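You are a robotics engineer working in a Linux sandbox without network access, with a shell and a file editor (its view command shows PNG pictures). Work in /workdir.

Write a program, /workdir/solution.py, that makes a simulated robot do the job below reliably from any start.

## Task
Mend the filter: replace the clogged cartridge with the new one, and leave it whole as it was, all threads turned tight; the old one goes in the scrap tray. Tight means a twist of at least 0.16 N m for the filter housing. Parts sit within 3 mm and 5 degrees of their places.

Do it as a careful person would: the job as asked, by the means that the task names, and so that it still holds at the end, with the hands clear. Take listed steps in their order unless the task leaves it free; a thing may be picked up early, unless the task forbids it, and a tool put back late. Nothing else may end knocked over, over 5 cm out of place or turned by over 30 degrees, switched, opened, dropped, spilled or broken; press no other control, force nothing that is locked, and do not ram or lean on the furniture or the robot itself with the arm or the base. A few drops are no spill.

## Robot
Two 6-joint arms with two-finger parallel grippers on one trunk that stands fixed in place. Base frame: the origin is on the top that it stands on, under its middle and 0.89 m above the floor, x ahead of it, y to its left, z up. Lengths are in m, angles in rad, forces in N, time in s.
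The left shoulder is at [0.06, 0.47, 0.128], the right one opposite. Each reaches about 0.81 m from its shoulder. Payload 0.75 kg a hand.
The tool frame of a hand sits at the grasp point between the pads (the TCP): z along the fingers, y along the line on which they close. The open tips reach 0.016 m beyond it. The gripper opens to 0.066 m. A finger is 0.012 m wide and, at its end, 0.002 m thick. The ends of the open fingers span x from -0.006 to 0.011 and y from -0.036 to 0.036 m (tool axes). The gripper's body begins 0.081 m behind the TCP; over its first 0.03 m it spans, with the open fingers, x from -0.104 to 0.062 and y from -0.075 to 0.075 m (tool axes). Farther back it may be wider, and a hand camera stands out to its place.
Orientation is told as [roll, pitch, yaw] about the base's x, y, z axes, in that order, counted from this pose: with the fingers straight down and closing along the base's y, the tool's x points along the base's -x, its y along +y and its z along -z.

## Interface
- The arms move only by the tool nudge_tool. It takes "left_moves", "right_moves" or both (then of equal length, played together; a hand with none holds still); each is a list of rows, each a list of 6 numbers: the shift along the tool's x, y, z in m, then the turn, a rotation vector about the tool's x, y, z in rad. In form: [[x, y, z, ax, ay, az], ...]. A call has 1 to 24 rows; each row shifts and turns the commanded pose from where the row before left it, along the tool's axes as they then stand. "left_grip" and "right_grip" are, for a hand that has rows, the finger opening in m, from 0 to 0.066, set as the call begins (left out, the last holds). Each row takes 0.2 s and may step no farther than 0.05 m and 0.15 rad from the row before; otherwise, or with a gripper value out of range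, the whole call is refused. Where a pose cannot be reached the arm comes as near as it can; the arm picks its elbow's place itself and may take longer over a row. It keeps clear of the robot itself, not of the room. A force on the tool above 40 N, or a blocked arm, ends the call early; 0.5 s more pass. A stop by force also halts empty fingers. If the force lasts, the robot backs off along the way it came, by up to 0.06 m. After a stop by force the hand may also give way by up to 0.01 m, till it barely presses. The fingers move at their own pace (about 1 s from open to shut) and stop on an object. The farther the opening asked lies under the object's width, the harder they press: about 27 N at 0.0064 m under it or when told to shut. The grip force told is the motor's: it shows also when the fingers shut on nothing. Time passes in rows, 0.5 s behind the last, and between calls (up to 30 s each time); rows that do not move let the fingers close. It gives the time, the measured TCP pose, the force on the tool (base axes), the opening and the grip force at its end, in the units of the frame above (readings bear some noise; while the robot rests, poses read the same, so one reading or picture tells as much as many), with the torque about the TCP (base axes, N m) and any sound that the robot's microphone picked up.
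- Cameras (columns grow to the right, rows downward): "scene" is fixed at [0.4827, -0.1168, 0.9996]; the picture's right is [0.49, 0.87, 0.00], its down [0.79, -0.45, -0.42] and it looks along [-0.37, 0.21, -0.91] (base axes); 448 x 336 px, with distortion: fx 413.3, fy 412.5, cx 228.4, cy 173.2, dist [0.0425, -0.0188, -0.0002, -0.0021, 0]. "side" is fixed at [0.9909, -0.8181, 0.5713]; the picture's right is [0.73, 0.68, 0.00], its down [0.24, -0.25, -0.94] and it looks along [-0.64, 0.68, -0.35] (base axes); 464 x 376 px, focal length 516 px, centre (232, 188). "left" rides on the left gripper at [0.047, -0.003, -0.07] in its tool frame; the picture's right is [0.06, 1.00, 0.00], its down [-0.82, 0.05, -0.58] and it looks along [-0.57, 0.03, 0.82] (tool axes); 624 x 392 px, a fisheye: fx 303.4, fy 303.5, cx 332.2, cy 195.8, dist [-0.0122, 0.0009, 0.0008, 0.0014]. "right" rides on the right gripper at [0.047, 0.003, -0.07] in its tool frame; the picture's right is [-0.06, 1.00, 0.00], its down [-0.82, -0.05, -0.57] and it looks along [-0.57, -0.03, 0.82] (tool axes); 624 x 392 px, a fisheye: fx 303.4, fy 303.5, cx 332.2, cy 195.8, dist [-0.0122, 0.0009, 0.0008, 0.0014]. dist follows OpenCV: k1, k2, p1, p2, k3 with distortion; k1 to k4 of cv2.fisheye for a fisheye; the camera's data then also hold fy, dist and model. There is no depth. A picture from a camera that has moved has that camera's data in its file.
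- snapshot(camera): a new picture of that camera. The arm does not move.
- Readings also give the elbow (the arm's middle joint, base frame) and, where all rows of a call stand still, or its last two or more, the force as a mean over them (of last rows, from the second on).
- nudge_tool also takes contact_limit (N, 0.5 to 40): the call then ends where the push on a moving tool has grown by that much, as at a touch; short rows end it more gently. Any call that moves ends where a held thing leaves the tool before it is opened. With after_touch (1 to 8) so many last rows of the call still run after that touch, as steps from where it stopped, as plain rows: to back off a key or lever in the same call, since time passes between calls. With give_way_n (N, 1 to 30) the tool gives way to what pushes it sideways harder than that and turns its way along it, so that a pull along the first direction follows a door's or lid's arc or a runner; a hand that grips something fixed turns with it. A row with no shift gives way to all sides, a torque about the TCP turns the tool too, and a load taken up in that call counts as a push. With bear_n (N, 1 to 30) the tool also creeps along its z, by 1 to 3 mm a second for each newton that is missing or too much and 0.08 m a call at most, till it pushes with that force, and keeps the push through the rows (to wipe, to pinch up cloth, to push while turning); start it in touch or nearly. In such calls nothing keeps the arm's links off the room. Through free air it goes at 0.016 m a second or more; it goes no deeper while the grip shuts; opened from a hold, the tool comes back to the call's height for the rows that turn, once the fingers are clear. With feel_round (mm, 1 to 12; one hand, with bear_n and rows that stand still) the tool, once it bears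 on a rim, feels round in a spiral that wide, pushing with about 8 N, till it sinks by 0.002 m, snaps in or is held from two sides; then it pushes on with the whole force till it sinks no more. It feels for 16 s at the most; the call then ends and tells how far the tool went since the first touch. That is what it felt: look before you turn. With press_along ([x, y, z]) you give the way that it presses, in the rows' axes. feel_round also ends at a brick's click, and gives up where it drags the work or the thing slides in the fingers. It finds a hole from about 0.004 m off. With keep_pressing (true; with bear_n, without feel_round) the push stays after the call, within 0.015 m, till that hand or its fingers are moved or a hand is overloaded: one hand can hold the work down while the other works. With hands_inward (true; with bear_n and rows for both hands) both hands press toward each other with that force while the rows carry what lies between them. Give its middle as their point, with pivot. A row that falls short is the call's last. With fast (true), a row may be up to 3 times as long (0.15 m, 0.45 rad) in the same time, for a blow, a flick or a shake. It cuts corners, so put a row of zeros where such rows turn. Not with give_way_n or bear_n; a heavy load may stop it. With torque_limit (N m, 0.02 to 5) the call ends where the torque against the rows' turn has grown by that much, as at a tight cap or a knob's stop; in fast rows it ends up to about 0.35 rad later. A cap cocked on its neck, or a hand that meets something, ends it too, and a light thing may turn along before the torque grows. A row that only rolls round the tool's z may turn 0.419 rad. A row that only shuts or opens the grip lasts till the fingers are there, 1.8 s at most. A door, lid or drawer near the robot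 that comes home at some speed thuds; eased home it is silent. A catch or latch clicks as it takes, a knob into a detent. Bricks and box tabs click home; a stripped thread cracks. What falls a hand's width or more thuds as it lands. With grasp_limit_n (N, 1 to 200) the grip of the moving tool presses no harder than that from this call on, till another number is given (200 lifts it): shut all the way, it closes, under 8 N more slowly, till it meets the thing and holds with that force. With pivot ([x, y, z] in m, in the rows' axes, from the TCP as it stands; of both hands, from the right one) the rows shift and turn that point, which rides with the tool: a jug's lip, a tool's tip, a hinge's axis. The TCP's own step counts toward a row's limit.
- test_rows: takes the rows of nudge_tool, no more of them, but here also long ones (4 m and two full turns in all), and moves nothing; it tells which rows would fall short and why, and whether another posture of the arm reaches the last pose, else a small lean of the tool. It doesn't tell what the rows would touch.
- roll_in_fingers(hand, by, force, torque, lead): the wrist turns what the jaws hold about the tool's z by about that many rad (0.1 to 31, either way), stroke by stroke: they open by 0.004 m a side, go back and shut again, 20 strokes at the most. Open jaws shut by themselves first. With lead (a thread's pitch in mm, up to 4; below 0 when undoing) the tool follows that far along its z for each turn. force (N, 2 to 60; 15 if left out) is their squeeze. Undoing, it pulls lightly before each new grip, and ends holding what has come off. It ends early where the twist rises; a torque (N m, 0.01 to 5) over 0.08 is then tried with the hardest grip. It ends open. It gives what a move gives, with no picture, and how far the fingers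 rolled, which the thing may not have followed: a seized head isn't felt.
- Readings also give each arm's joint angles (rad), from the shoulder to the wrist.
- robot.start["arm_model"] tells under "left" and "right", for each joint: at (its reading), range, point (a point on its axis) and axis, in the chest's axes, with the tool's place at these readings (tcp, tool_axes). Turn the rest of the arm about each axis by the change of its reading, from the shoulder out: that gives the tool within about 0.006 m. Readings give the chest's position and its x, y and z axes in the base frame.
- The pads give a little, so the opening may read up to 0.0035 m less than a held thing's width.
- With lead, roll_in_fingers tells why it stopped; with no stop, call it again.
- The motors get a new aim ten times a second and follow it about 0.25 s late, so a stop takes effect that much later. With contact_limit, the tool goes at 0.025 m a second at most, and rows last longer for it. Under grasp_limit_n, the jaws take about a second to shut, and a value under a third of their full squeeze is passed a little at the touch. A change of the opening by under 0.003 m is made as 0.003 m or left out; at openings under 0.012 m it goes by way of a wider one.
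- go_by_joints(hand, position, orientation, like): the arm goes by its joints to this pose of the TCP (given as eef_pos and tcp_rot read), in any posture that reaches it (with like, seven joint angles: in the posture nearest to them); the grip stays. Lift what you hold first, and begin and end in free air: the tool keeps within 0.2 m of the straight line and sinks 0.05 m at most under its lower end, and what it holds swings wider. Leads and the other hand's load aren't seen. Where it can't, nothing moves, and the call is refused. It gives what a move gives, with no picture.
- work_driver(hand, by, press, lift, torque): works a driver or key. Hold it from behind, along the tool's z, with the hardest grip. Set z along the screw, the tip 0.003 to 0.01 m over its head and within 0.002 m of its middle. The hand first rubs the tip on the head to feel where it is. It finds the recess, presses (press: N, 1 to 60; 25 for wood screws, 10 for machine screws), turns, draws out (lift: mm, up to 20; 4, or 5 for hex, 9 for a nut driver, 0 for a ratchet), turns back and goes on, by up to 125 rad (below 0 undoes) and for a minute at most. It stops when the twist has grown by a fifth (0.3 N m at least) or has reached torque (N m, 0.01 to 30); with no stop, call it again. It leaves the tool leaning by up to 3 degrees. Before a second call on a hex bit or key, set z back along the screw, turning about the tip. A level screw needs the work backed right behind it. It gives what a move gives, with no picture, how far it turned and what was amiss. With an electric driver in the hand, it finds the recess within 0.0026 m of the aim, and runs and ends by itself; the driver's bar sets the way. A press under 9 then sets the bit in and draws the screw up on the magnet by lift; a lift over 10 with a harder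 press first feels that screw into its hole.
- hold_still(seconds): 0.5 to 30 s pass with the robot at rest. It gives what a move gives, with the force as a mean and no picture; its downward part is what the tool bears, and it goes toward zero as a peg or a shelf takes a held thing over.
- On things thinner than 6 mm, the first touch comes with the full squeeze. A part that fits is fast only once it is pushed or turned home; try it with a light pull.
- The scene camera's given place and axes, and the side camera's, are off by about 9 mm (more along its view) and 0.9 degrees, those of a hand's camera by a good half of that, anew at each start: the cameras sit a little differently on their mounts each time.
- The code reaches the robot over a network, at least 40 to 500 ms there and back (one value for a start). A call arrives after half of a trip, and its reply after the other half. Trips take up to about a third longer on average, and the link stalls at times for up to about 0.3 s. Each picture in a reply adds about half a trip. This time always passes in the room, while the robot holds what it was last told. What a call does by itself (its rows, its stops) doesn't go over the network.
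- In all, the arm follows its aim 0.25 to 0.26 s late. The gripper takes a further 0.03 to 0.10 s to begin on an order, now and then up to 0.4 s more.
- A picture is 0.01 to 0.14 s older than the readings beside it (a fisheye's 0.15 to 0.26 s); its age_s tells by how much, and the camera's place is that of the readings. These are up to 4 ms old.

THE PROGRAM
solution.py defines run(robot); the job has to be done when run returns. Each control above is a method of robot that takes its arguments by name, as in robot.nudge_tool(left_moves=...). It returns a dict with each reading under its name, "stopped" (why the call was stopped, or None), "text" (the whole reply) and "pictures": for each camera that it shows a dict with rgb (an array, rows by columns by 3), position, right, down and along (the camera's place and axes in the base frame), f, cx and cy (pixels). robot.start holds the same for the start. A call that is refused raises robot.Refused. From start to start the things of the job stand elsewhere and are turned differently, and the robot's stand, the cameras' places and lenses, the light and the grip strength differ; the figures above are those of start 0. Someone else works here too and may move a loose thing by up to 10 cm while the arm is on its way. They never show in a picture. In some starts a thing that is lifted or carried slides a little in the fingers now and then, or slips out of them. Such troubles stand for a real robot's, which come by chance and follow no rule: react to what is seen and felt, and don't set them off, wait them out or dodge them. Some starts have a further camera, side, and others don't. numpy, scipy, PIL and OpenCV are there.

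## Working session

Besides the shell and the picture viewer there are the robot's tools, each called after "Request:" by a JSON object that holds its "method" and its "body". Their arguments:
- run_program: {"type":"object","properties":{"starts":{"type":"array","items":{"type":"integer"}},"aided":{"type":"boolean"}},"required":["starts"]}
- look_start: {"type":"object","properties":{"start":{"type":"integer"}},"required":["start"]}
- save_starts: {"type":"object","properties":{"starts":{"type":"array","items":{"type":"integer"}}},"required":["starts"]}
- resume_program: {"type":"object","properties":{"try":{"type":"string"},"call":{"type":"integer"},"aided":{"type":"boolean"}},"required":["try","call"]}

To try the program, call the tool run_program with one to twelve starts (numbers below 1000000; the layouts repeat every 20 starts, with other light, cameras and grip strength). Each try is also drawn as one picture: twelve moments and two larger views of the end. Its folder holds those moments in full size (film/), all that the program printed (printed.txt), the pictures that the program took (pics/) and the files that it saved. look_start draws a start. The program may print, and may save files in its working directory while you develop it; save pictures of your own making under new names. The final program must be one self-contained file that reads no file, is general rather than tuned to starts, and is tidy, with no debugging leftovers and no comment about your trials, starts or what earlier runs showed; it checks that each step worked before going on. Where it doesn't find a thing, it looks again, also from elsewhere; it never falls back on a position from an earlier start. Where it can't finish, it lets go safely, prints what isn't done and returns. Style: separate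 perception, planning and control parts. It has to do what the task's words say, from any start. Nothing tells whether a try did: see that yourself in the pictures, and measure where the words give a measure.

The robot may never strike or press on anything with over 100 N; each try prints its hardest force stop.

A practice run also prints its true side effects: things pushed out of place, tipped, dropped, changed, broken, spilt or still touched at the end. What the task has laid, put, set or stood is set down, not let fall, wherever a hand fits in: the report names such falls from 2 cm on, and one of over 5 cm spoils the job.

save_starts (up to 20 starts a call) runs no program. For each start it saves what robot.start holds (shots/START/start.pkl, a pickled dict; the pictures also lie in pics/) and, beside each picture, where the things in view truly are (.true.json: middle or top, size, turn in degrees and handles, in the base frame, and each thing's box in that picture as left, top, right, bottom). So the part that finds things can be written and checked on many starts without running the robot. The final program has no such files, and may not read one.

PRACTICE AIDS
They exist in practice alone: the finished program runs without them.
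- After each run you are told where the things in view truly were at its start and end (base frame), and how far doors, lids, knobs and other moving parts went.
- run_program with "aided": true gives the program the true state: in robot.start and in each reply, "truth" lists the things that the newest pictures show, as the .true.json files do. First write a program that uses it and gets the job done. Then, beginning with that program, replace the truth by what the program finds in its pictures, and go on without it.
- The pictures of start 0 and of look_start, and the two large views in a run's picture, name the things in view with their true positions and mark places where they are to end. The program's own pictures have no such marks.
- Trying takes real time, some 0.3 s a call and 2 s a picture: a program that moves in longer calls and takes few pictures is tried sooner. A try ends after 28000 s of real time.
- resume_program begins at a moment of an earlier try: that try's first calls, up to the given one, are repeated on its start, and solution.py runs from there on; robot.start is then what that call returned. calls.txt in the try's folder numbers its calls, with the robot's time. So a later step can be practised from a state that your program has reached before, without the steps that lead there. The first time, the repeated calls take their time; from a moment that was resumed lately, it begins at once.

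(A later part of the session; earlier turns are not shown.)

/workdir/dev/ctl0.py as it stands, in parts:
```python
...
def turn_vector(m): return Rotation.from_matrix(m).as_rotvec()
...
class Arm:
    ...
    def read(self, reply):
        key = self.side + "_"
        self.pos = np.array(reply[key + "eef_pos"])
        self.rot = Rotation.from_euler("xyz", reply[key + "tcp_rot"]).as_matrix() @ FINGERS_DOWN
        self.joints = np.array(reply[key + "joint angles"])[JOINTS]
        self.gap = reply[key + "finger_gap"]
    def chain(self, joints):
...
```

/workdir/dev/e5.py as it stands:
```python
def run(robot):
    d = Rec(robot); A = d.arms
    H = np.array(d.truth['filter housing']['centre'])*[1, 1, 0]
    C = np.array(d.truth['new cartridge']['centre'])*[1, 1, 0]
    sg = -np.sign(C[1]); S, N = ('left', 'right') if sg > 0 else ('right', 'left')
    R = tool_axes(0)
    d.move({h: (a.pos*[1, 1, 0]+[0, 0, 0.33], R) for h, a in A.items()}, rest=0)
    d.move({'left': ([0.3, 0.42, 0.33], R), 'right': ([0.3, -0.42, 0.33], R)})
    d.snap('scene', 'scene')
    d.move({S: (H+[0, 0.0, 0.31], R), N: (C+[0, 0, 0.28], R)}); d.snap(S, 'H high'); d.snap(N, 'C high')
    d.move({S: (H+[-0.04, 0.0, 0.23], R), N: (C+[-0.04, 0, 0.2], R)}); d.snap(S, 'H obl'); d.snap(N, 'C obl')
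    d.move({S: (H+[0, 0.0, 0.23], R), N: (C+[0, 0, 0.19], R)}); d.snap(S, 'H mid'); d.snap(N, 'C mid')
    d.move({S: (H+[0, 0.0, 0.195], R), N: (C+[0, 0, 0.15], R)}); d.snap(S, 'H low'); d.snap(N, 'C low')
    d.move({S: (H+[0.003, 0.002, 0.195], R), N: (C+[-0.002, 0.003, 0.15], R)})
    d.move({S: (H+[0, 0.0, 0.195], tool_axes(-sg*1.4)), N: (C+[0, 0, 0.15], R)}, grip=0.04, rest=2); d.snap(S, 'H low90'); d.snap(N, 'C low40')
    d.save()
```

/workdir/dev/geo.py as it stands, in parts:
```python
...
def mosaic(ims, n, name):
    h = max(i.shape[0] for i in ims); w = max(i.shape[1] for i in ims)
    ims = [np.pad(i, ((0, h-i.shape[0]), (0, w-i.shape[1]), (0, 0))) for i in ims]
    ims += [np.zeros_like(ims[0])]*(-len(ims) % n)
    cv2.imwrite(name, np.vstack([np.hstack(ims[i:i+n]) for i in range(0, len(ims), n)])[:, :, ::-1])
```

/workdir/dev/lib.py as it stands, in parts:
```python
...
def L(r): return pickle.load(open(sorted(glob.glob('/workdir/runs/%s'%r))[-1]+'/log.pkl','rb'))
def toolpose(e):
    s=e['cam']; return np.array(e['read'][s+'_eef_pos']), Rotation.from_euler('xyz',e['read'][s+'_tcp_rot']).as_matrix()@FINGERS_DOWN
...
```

```bash
cd /workdir && ls runs | tail -50 && cat dev/e6.py | tail -60 && cat dev/geo.py && python3 - <<'E'
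import pickle
s=pickle.load(open('shots/0/start.pkl','rb'))
print({k:v for k,v in s.items() if k not in('pictures','text')})
E
```

```text
002_start8
003_start8
004_start8
005_start8
006_start8
007_start8
008_start8
009_start8
010_start8
011_start8
012_start8
013_start0
013_start1
013_start10
013_start16
013_start17
013_start18
013_start19
013_start2
013_start3
013_start4
013_start5
013_start7
014_start1
014_start16
014_start17
014_start3
def run(robot):
    d = Dev(robot); log = []
    def both(pl, pr, rest=0, step=0.04):
        R = tilted(0, 0)
        rl, rr = d.rows('left', np.array(pl), R, step), d.rows('right', np.array(pr), R, step)
        n = max(len(rl), len(rr)) + rest; Z = [[0.]*6]*n
        rep = d.upd(robot.nudge_tool(left_moves=(rl+Z)[:n], right_moves=(rr+Z)[:n]))
        d.cmd['left'] = (np.array(pl), R); d.cmd['right'] = (np.array(pr), R)
        log.append(dict(cmd=dict(d.cmd), rep={k: v for k, v in rep.items() if k != 'pictures'}))
        if len(log) < 3: extra(rep)
    both(d.pose('left')[0]*[1,1,0]+[0,0,.33], d.pose('right')[0]*[1,1,0]+[0,0,.33])
    P = {'left': np.array([0.2, 0.05, 0.33]), 'right': np.array([0.15, -0.28, 0.30])}
    both(P['left'], P['right'])
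    def by(x, y, z, rest=0):
        for h in P: P[h] = P[h] + np.array([x, y, z])/1000
        both(P['left'], P['right'], rest)
    for i in range(3): by(0, 0, 0)
    by(0, 0, -40); by(0, 0, 0); by(0, 0, -20, 1); by(0, 0, 0)
    for v in [(0,0,-2)]*3 + [(0,0,2)]*8 + [(0,0,-2)]*8 + [(2,0,0)]*7 + [(-2,0,0)]*7 + [(0,2,0)]*6 + [(0,-2,0)]*6 + [(0,0,10),(0,0,0),(0,0,10),(0,0,-10),(0,0,0),(0,0,-10),(10,0,0),(0,0,0),(-10,0,0),(0,0,0),(0,0,0),(0,0,0)]: by(*v)
    pickle.dump(log, open('sysid.pkl', 'wb'))
import numpy as np, cv2
def camR(p): return np.array([p['right'], p['down'], p['along']], float)
def proj_c(p, X):
    X = np.atleast_2d(X); f = p['f']; fy = p.get('fy', f); d = p.get('dist')
    if p.get('model') == 'fisheye':
        r = np.hypot(X[:, 0], X[:, 1]); th = np.arctan2(r, X[:, 2]); t2 = th*th
        td = th*(1+t2*(d[0]+t2*(d[1]+t2*(d[2]+t2*d[3])))); s = td/np.maximum(r, 1e-12)
        x, y = X[:, 0]*s, X[:, 1]*s
    else:
        x, y = X[:, 0]/X[:, 2], X[:, 1]/X[:, 2]
        if d is not None:
            r2 = x*x+y*y; k = 1+r2*(d[0]+r2*(d[1]+r2*d[4]))
            x, y = x*k+2*d[2]*x*y+d[3]*(r2+2*x*x), y*k+d[2]*(r2+2*y*y)+2*d[3]*x*y
    return np.c_[f*x+p['cx'], fy*y+p['cy']]
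def proj(p, X): return proj_c(p, (np.atleast_2d(X)-p['position']) @ camR(p).T)
def circ(c, r, n=60):
    a = np.linspace(0, 2*np.pi, n); return np.array(c)+r*np.c_[np.cos(a), np.sin(a), 0*a]
def big(p, k=2): return cv2.resize(p['rgb'], None, fx=k, fy=k, interpolation=cv2.INTER_CUBIC)
def draw(im, uv, k=2, col=(0, 255, 0)):
    cv2.polylines(im, [np.round(((uv+.5)*k-.5)*16).astype(np.int32)], False, col, 1, cv2.LINE_AA, 4)
def dots(im, uv, k=2, col=(0, 255, 0), r=1):
    for u in uv: cv2.circle(im, tuple(np.round(((u+.5)*k-.5)*16).astype(int)), r*16, col, -1, cv2.LINE_AA, 4)
def mosaic(ims, n, name):
    h = max(i.shape[0] for i in ims); w = max(i.shape[1] for i in ims)
    ims = [np.pad(i, ((0, h-i.shape[0]), (0, w-i.shape[1]), (0, 0))) for i in ims]
    ims += [np.zeros_like(ims[0])]*(-len(ims) % n)
    cv2.imwrite(name, np.vstack([np.hstack(ims[i:i+n]) for i in range(0, len(ims), n)])[:, :, ::-1])
{'stopped': None, 't': 0.0, 'left_eef_pos': [0.327, 0.134, 0.2468], 'left_tcp_rot': [0.017, 0.014, -0.005], 'left_ft_force': [0.0, -1.1, -0.4], 'left_ft_torque': [-0.01, -0.04, -0.02], 'left_finger_gap': 0.066, 'left_grasp_force': 0.1, 'left_joint angles': [0.899, 0.267, 0.0, 1.154, 0.0, 1.744, 0.894], 'left_elbow': [0.1451, 0.3629, 0.4018], 'right_eef_pos': [0.3308, -0.122, 0.2466], 'right_tcp_rot': [-0.016, 0.012, 0.009], 'right_ft_force': [-0.4, 0.7, 1.5], 'right_ft_torque': [0.02, 0.01, 0.01], 'right_finger_gap': 0.066, 'right_grasp_force': 0.0, 'right_joint angles': [0.909, 0.314, 0.0, 1.084, 0.002, 1.763, 0.901], 'right_elbow': [0.1519, -0.3521, 0.395], 'chest position': [0.0001, -0.0, 0.1281], 'chest axes': [[1.0, -0.0002, 0.0], [0.0002, 1.0, 0.0], [0.0, 0.0, 1.0]], 'arm_model': {'left': {'at': [0.89902, 0.26791, 0.0, 1.15296, 0.00035, 1.74271, 0.89308], 'range': [[-3.05433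, 3.05433], [-1.81514, 1.22173], [0.0, 0.0], [0.03491, 3.10669], [-3.05433, 3.05433], [-1.8326, 2.19911], [-3.05433, 3.05433]], 'point': [[0.06, 0.47, -0.048], [0.06, 0.47, 0.0], [0.06, 0.47, 0.0], [0.1452, 0.3629, 0.2736], [0.2682, 0.2081, 0.3035], [0.3298, 0.1307, 0.3184], [0.3283, 0.1325, 0.2137]], 'axis': [[0.0, 0.0, -1.0], [0.7828, 0.6223, 0.0], [0.0, 0.0, 0.0], [0.7828, 0.6223, 0.0], [-0.6153, 0.774, -0.1494], [0.7828, 0.6223, -0.0004], [0.014, -0.0169, 0.9998]], 'slides': [False, False, False, False, False, False, False], 'tcp': [0.327, 0.1341, 0.1187], 'tool_axes': [[-0.9999, 0.0051, 0.0133], [0.0054, 0.9998, 0.0168], [-0.0132, 0.0169, -0.9998]]}, 'right': {'at': [0.90914, 0.31468, 0.0, 1.08402, 0.0014, 1.76348, 0.89972], 'range': [[-3.05433, 3.05433], [-1.81514, 1.22173], [0.0, 0.0], [0.03491, 3.10669], [-3.05433, 3.05433], [-1.8326, 2.19911], [-3.05433, 3.05433]], 'point': [[0.06, -0.47, -0.048], [0.06, -0.47, 0.0], [0.06, -0.47, 0.0], [0.1519, -0.3521, 0.2669], [0.2729, -0.1966, 0.3011], [0.3335, -0.1189, 0.3182], [0.332, -0.1205, 0.2135]], 'axis': [[0.0, 0.0, 1.0], [-0.7889, 0.6145, 0.0], [0.0, 0.0, 0.0], [-0.7889, 0.6145, 0.0], [0.6054, 0.7773, 0.1712], [-0.7891, 0.6143, 0.0014], [-0.0137, -0.0154, -0.9998]], 'slides': [False, False, False, False, False, False, False], 'tcp': [0.3308, -0.1219, 0.1185], 'tool_axes': [[-0.9999, -0.0087, 0.0131], [-0.0089, 0.9998, -0.0153], [-0.0129, -0.0154, -0.9998]]}}}
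```

View /workdir/start0/pics/000_side.png

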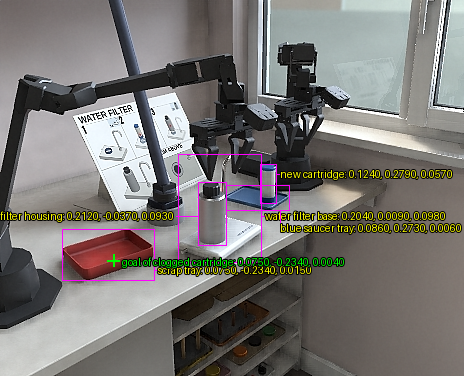

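View /workdir/start0/pics/000_scene.png

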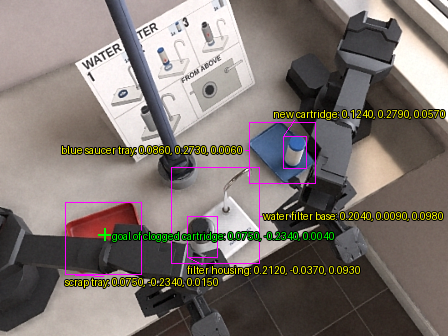

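```bash
cd /workdir && python3 - <<'E'
import sys; sys.path.insert(0,'dev')
from lib import *
ims=[]
for r in ('008*','009*','010*'):
    l=L(r)
    for i,e in enumerate(l):
        if e['cam'] in('left','right'):
            p,R=toolpose(e)
            print(r,i,e['tag'],e['cam'],p,np.array(e['read'][e['cam']+'_tcp_rot']),e['read'][e['cam']+'_finger_gap'])
            im=e['pic']['rgb'].copy(); cv2.putText(im,'%s %d %s'%(r,i,e['tag']),(3,20),0,.7,(255,255,0),2); ims.append(cv2.resize(im,None,fx=.6,fy=.6,interpolation=cv2.INTER_AREA))
mosaic(ims,5,'v/m.png'); print(len(ims))
E
```

```text
008* 0  left [0.2523 0.0328 0.1721] [ 0.005 -0.005 -1.571] 0.0384
008* 1  right [ 0.1749 -0.1835  0.1524] [-0.009 -0.504  1.201] 0.0661
008* 2  left [0.2519 0.0336 0.177 ] [ 0.001  0.    -1.571] 0.0384
008* 3  right [ 0.1749 -0.1835  0.1524] [-0.009 -0.504  1.201] 0.0661
008* 4  left [0.2518 0.0337 0.1966] [ 0.003 -0.002 -1.571] 0.0384
008* 5  right [ 0.1749 -0.1835  0.1524] [-0.009 -0.504  1.201] 0.0661
008* 6  left [0.2516 0.0346 0.2535] [ 0.005 -0.009 -1.569] 0.0384
008* 7  right [ 0.1749 -0.1835  0.1524] [-0.009 -0.504  1.201] 0.0661
008* 8  left [0.2516 0.0348 0.304 ] [ 0.005 -0.009 -1.569] 0.0384
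008* 9  right [ 0.1749 -0.1835  0.1524] [-0.009 -0.504  1.201] 0.0661
008* 11  left [0.303  0.1592 0.2961] [-0.005 -0.006 -1.572] 0.0384
008* 12  right [ 0.1749 -0.1835  0.1524] [-0.009 -0.504  1.201] 0.0661
009* 1  left [0.303  0.162  0.1686] [-0.01  -0.002 -1.574] 0.0661
009* 2  left [0.3022 0.1631 0.2295] [-0.01  -0.002 -1.574] 0.0661
009* 3  left [0.251  0.0431 0.2503] [ 0.002 -0.012 -1.58 ] 0.0661
009* 4  left [0.2548 0.0343 0.1772] [ 0.002 -0.011 -1.574] 0.0661
009* 5  right [ 0.1751 -0.1833  0.1525] [-0.009 -0.505  1.201] 0.0661
010* 0  left [0.2548 0.0312 0.1281] [ 0.009 -0.024 -1.574] 0.0661
010* 1  left [0.2546 0.0318 0.126 ] [ 0.01  -0.021 -1.574] 0.0403
010* 2  right [ 0.1751 -0.1833  0.1525] [-0.009 -0.505  1.201] 0.0661
010* 3  right [ 0.1751 -0.1833  0.1525] [-0.009 -0.505  1.201] 0.0661
010* 4  right [ 0.1751 -0.1833  0.1525] [-0.009 -0.505  1.201] 0.0661
010* 5  right [ 0.1751 -0.1833  0.1525] [-0.009 -0.505  1.201] 0.0661
010* 6  right [ 0.1751 -0.1833  0.1525] [-0.009 -0.505  1.201] 0.0661
010* 7  right [ 0.1751 -0.1833  0.1525] [-0.009 -0.505  1.201] 0.0661
010* 8  left [0.2536 0.035  0.1802] [-0.001  0.012 -1.573] 0.0399
010* 9  right [ 0.1751 -0.1833  0.1525] [-0.009 -0.505  1.201] 0.0661
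010* 10  left [0.2542 0.07   0.1868] [ 0.003  0.    -1.573] 0.0399
010* 11  left [0.1779 0.1521 0.2515] [ 0.009 -0.012 -1.574] 0.0399
010* 12  right [ 0.2198 -0.0715  0.1994] [ 0.    -0.1    1.202] 0.0661
30
```

View /workdir/v/m.png

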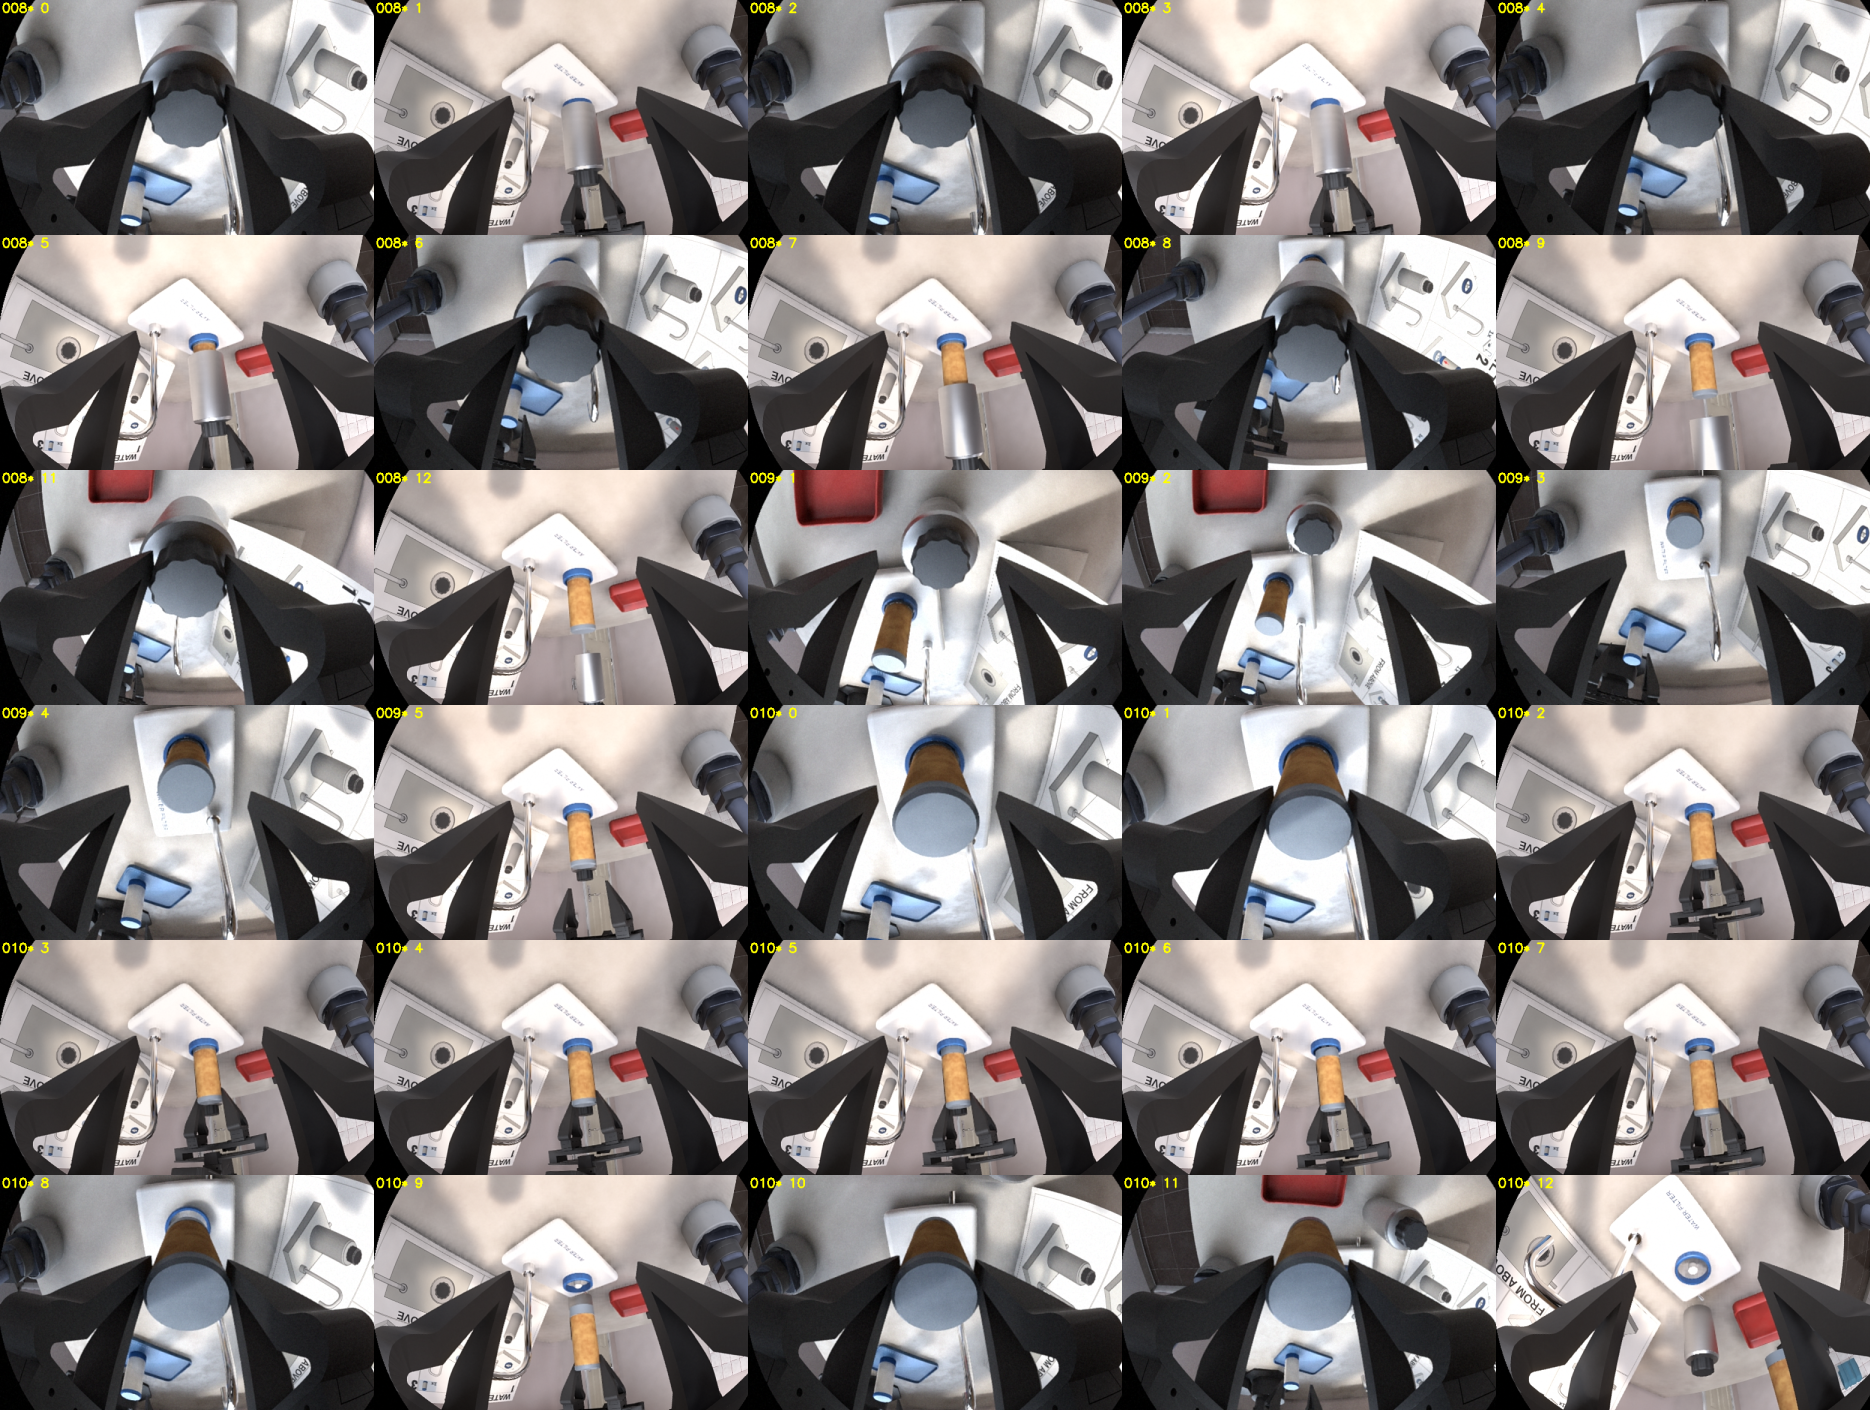

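```bash
cd /workdir && python3 - <<'E'
import sys; sys.path.insert(0,'dev')
from lib import *
import ctl0
class R: pass
for st in (0,5,16):
    r=R(); r.start=pickle.load(open('shots/%d/start.pkl'%st,'rb'))
    for e in L('013_start%d'%st):
        if e['cam'] in('left','right'):
            a=ctl0.Arm(r,e['cam']); a.read(e['read']); p,Q,J=a.chain(a.joints)
            print(st,e['cam'],e['tag'],a.pos,((p-a.pos)*1000).round(1),(turn_vector(Q@a.rot.T)*1000).round(1), a.joints.round(2))
    print({k:v for k,v in e['pic'].items() if k!='rgb'})
E
grep -n "def run" -A45 dev/e5.py | cut -c1-200; grep -n "0.3\]" dev/e[234].py | cut -c1-220
```

```text
0 right H high [ 0.2072 -0.0331  0.3078] [-0.3  0.1 -0.2] [-1.   1.5  1.6] [ 1.25  0.52  0.52 -0.    2.1   1.24]
0 left C high [0.1242 0.2845 0.2813] [ 0.   0.  -0.2] [-0.2  0.  -0.7] [ 1.25 -0.52  1.88 -0.02  1.78  1.24]
0 right H obl [ 0.1704 -0.0368  0.2263] [0.5 0.4 0.5] [ 1.7 -1.3 -1.4] [ 1.32  0.32  1.14 -0.    1.69  1.32]
0 left C obl [0.0831 0.2746 0.2032] [-0.   0.1  0.3] [-1.8 -1.5  0.5] [ 1.46 -0.55  2.16 -0.01  1.52  1.46]
0 right H mid [ 0.2089 -0.0349  0.2325] [ 0.6  0.1 -0.1] [ 0.5  0.5 -0.4] [1.24 0.37 1.05 0.   1.72 1.24]
0 left C mid [0.1218 0.2778 0.1934] [ 0.6 -0.2  0.4] [-1.2 -0.9  0.8] [ 1.26 -0.52  2.18  0.    1.48  1.26]
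0 right H low [ 0.2099 -0.0328  0.1952] [0.3 0.1 0.2] [ 1.4 -0.1  0.2] [1.24 0.36 1.18 0.   1.59 1.24]
0 left C low [0.1228 0.2777 0.1505] [ 0.2 -0.1  0.2] [-2.4 -0.5 -1.2] [ 1.25 -0.5   2.3   0.    1.33  1.26]
0 right H low90 [ 0.2127 -0.0383  0.1943] [ 0.   0.  -0.3] [-0.1  0.5  0.1] [ 1.23  0.35  1.21  0.    1.59 -0.17]
0 left C low40 [0.1229 0.281  0.1484] [-0.   0.2  0.1] [0.2 0.  0.8] [ 1.25 -0.5   2.31  0.    1.33  1.25]
{'position': array([0.0752, 0.2775, 0.2191]), 'right': array([-0.0564,  0.9984,  0.0024]), 'down': array([0.8178, 0.0449, 0.5736]), 'along': array([ 0.5726,  0.0343, -0.8191]), 'f': 303.4, 'cx': 332.2, 'cy': 195.8, 'fy': 303.5, 'dist': array([-0.0122,  0.0009,  0.0008,  0.0014]), 'model': 'fisheye', 'age_s': 0.228}
5 left H high [0.1932 0.0231 0.3126] [-0.1 -0.3 -0.7] [0.6 0.6 0. ] [ 1.28  0.61  0.36 -0.01  2.18  1.26]
5 right C high [ 0.0289 -0.2442  0.2828] [0.2 0.  0. ] [ 1.5 -1.   2.3] [ 1.72 -0.42  1.8  -0.02  1.75  1.7 ]
5 left H obl [0.1648 0.0251 0.2219] [ 0.4  0.3 -0.4] [1.8 2.2 1.2] [ 1.34  0.36  1.1  -0.    1.69  1.35]
5 right C obl [-0.0034 -0.2459  0.1951] [ 0.1 -0.1 -0.6] [-0.5  1.1 -1.7] [ 1.85 -0.4   2.08 -0.01  1.47  1.86]
5 left H mid [0.1985 0.0284 0.2313] [-0.5 -0.3  0.2] [-0.8 -1.7 -1.7] [1.26 0.38 1.03 0.01 1.73 1.26]
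5 right C mid [ 0.031  -0.247   0.1903] [ 0.   0.  -0.3] [-1.4  0.2 -0.5] [ 1.7  -0.44  2.13 -0.    1.45  1.7 ]
5 left H low [0.2013 0.0244 0.1956] [-0.5  0.1 -0.2] [-0.2  0.6 -1.2] [1.26 0.38 1.15 0.   1.61 1.26]
5 right C low [ 0.0338 -0.2461  0.1511] [ 0.4  0.  -0.4] [ 1.2 -0.7 -2.2] [ 1.68 -0.41  2.24  0.    1.31  1.69]
5 left H low90 [0.2047 0.0271 0.1967] [ 0.2 -0.6 -0.5] [-0.4 -0.3  1.9] [ 1.25  0.38  1.15  0.    1.61 -0.14]
5 right C low40 [ 0.0328 -0.2461  0.1514] [ 0.4 -0.3 -0.6] [-0.9 -0.2  0.5] [ 1.69 -0.41  2.24  0.    1.32  1.68]
{'position': array([-0.0146, -0.2436,  0.2216]), 'right': array([ 0.0541,  0.9985, -0.0026]), 'down': array([ 0.8171, -0.0428,  0.5749]), 'along': array([ 0.5739, -0.0332, -0.8182]), 'f': 303.4, 'cx': 332.2, 'cy': 195.8, 'fy': 303.5, 'dist': array([-0.0122,  0.0009,  0.0008,  0.0014]), 'model': 'fisheye', 'age_s': 0.204}
16 right H high [ 0.1673 -0.0312  0.308 ] [-0.2 -0.1  0.4] [2.7 0.3 2.1] [ 1.34  0.45  0.65 -0.01  2.04  1.32]
16 left C high [0.1602 0.3126 0.2859] [ 0.2 -0.1  0. ] [-1.2  1.   0.1] [ 1.02 -0.55  1.88 -0.02  1.8   1.02]
16 right H obl [ 0.1394 -0.0314  0.228 ] [-0.2  0.   0.5] [ 1.5 -0.9 -1.1] [ 1.39  0.32  1.14 -0.    1.69  1.39]
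16 left C obl [0.1211 0.3129 0.1985] [0.  0.  0.3] [ 0.8  0.5 -0.3] [ 1.2  -0.64  2.23 -0.    1.55  1.2 ]
16 right H mid [ 0.1743 -0.0295  0.2332] [ 0.  -0.1 -0.4] [-1.   0.1 -0.6] [1.32 0.34 1.09 0.   1.71 1.32]
16 left C mid [0.1578 0.3169 0.188 ] [ 0.1 -0.3  0.2] [-0.6 -0.9 -0.8] [ 1.   -0.58  2.23  0.    1.5   0.98]
16 right H low [ 0.1749 -0.0315  0.1942] [-0.1 -0.   0.5] [1.3 0.  0.1] [1.31 0.33 1.23 0.   1.58 1.32]
16 left C low [0.1616 0.3143 0.1502] [-0.2 -0.   0.2] [-0.6 -0.3  1.8] [ 0.99 -0.55  2.34  0.    1.36  0.98]
16 right H low90 [ 0.1793 -0.0351  0.1945] [0.5 0.  0.3] [ 0.3 -0.3 -0.9] [ 1.3   0.32  1.25  0.    1.57 -0.09]
16 left C low40 [0.1602 0.3175 0.1473] [-0.2 -0.1 -0.1] [-0.4 -0.2  0.2] [ 0.99 -0.56  2.36  0.    1.35  1.  ]
{'position': array([0.1124, 0.3139, 0.218 ]), 'right': array([-0.0704,  0.9975,  0.0029]), 'down': array([0.8186, 0.0561, 0.5716]), 'along': array([ 0.5701,  0.0426, -0.8205]), 'f': 303.4, 'cx': 332.2, 'cy': 195.8, 'fy': 303.5, 'dist': array([-0.0122,  0.0009,  0.0008,  0.0014]), 'model': 'fisheye', 'age_s': 0.22}
1:def run(robot):
2-    d = Rec(robot); A = d.arms
3-    H = np.array(d.truth['filter housing']['centre'])*[1, 1, 0]
4-    C = np.array(d.truth['new cartridge']['centre'])*[1, 1, 0]
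5-    sg = -np.sign(C[1]); S, N = ('left', 'right') if sg > 0 else ('right', 'left')
6-    R = tool_axes(0)
7-    d.move({h: (a.pos*[1, 1, 0]+[0, 0, 0.33], R) for h, a in A.items()}, rest=0)
8-    d.move({'left': ([0.3, 0.42, 0.33], R), 'right': ([0.3, -0.42, 0.33], R)})
9-    d.snap('scene', 'scene')
10-    d.move({S: (H+[0, 0.0, 0.31], R), N: (C+[0, 0, 0.28], R)}); d.snap(S, 'H high'); d.snap(N, 'C high')
11-    d.move({S: (H+[-0.04, 0.0, 0.23], R), N: (C+[-0.04, 0, 0.2], R)}); d.snap(S, 'H obl'); d.snap(N, 'C obl')
12-    d.move({S: (H+[0, 0.0, 0.23], R), N: (C+[0, 0, 0.19], R)}); d.snap(S, 'H mid'); d.snap(N, 'C mid')
13-    d.move({S: (H+[0, 0.0, 0.195], R), N: (C+[0, 0, 0.15], R)}); d.snap(S, 'H low'); d.snap(N, 'C low')
14-    d.move({S: (H+[0.003, 0.002, 0.195], R), N: (C+[-0.002, 0.003, 0.15], R)})
15-    d.move({S: (H+[0, 0.0, 0.195], tool_axes(-sg*1.4)), N: (C+[0, 0, 0.15], R)}, grip=0.04, rest=2); d.snap(S, 'H low90'); d.snap(N, 'C low40')
16-    d.save()
dev/e3.py:8:        return np.array(t['centre'])-[.255, .022, .093], t['tilt'], b['centre']
dev/e4.py:4:    RR = {'left': rpy2R([0, 0, -0.3]), 'right': rpy2R([0, 0, 0.3])}
```

```bash
cd /workdir && python3 - <<'E'
import json,glob,numpy as np
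for s in range(20):
    T={}
    for f in glob.glob('shots/%d/pics/*.true.json'%s):
        j=json.load(open(f)); j=j if isinstance(j,list) else j.get('things',j)
        for t in j: T[t['name']]=t
    if s==0: print({k:(v.get('centre'),v.get('size'),v.get('yaw')) for k,v in T.items()})
    g=lambda n:(T[n]['centre'][:2],T[n]['yaw']) if n in T else None
    print(s,'H',g('filter housing')[0] if g('filter housing') else None,'B',g('water filter base'),'C',g('new cartridge')[0] if g('new cartridge') else None,'scrap',g('scrap tray'), [ (k,v['centre']) for k,v in T.items() if k not in ('filter housing','water filter base','new cartridge','scrap tray','blue saucer tray','clogged cartridge')])
E
```

```text
{'water filter base': ([0.204, 0.009, 0.098], [0.246, 0.124, 0.196], 99.0), 'new cartridge': ([0.124, 0.279, 0.057], [0.042, 0.042, 0.105], 98.0), 'filter housing': ([0.212, -0.037, 0.093], [0.062, 0.062, 0.136], 99.0), 'scrap': (None, [0.164, 0.124], 81.0), 'scrap tray': ([0.075, -0.234, 0.015], [0.17, 0.13, 0.03], 81.0), 'blue saucer tray': ([0.086, 0.273, 0.006], [0.12, 0.16, 0.011], 98.0)}Traceback (most recent call last):
  File "<stdin>", line 9, in <module>
KeyError: 'centre'
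```

```bash
cd /workdir && python3 - <<'E'
import json,glob,numpy as np
for s in range(20):
    T={}
    for f in glob.glob('shots/%d/pics/*.true.json'%s):
        j=json.load(open(f)); j=j if isinstance(j,list) else j.get('things',j)
        for t in j: T[t['name']]=t
    if s==0: print(T['scrap'])
    g=lambda n:(T[n]['centre'][:2],T[n]['yaw']) if n in T else None
    print(s,'H',g('filter housing')[0] if g('filter housing') else None,'B',g('water filter base'),'C',g('new cartridge')[0] if g('new cartridge') else None,'scrap',g('scrap tray'), [ (k,v.get('centre')) for k,v in T.items() if k not in ('filter housing','water filter base','new cartridge','scrap tray','blue saucer tray','clogged cartridge','scrap')])
E
```

```text
{'name': 'scrap', 'top': [0.075, -0.234, 0.004], 'size': [0.164, 0.124], 'yaw': 81.0}
0 H [0.212, -0.037] B ([0.204, 0.009], 99.0) C [0.124, 0.279] scrap ([0.075, -0.234], 81.0) []
1 H [0.138, 0.034] B ([0.148, -0.011], -77.0) C [0.042, -0.251] scrap ([0.121, 0.268], -68.0) [('water filter leaflet', [0.368, -0.096, 0.133])]
2 H [0.211, 0.023] B ([0.187, -0.016], -121.0) C [0.153, -0.269] scrap ([0.196, 0.263], -63.0) [('water filter leaflet', [0.471, -0.077, 0.133])]
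3 H [0.257, 0.002] B ([0.266, -0.043], -78.0) C [0.08, -0.284] scrap ([0.081, 0.223], -70.0) [('water filter leaflet', [0.494, -0.124, 0.133])]
4 H [0.158, 0.026] B ([0.171, -0.019], -74.0) C [0.043, -0.297] scrap ([0.044, 0.25], -71.0) [('water filter leaflet', [0.452, -0.06, 0.133])]
5 H [0.203, 0.026] B ([0.178, -0.013], -123.0) C [0.034, -0.246] scrap ([0.128, 0.257], -61.0) [('water filter leaflet', [0.463, -0.021, 0.133])]
6 H [0.188, 0.035] B ([0.175, -0.009], -107.0) C [0.06, -0.271] scrap ([0.151, 0.252], -60.0) [('water filter leaflet', [0.424, -0.112, 0.133])]
7 H [0.192, -0.016] B ([0.185, 0.029], 99.0) C [0.176, 0.265] scrap ([0.074, -0.234], 93.0) []
8 H [0.255, 0.022] B ([0.262, -0.024], -82.0) C [0.155, -0.275] scrap ([0.171, 0.239], -92.0) [('water filter leaflet', [0.492, -0.077, 0.133])]
9 H [0.146, -0.006] B ([0.142, 0.04], 95.0) C [0.109, 0.282] scrap ([0.147, -0.257], 77.0) []
10 H [0.197, -0.012] B ([0.184, 0.032], 106.0) C [0.161, 0.271] scrap ([0.058, -0.241], 100.0) []
11 H [0.179, -0.012] B ([0.186, 0.033], 81.0) C [0.125, 0.259] scrap ([0.097, -0.231], 77.0) []
12 H [0.159, 0.029] B ([0.149, -0.016], -103.0) C [0.136, -0.258] scrap ([0.085, 0.258], -96.0) [('water filter leaflet', [0.461, -0.09, 0.133])]
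13 H [0.171, 0.009] B ([0.158, -0.035], -108.0) C [0.081, -0.28] scrap ([0.17, 0.238], -53.0) [('water filter leaflet', [0.431, 0.035, 0.133])]
14 H [0.202, 0.037] B ([0.191, -0.007], -104.0) C [0.166, -0.229] scrap ([0.157, 0.274], -96.0) [('water filter leaflet', [0.496, -0.144, 0.133])]
15 H [0.212, 0.027] B ([0.216, -0.019], -86.0) C [0.111, -0.263] scrap ([0.173, 0.266], -91.0) [('water filter leaflet', [0.455, 0.072, 0.133])]
16 H [0.178, -0.033] B ([0.184, 0.012], 82.0) C [0.16, 0.316] scrap ([0.168, -0.267], 59.0) []
17 H [0.142, -0.018] B ([0.149, -0.063], -80.0) C [0.144, -0.287] scrap ([0.156, 0.191], -77.0) [('water filter leaflet', [0.445, -0.166, 0.133])]
18 H [0.199, 0.021] B ([0.228, -0.016], -52.0) C [0.159, -0.273] scrap ([0.113, 0.252], -125.0) [('water filter leaflet', [0.496, -0.001, 0.133])]
19 H [0.221, 0.062] B ([0.218, 0.016], -93.0) C [0.116, -0.263] scrap ([0.072, 0.267], -98.0) [('water filter leaflet', [0.465, -0.047, 0.133])]
```

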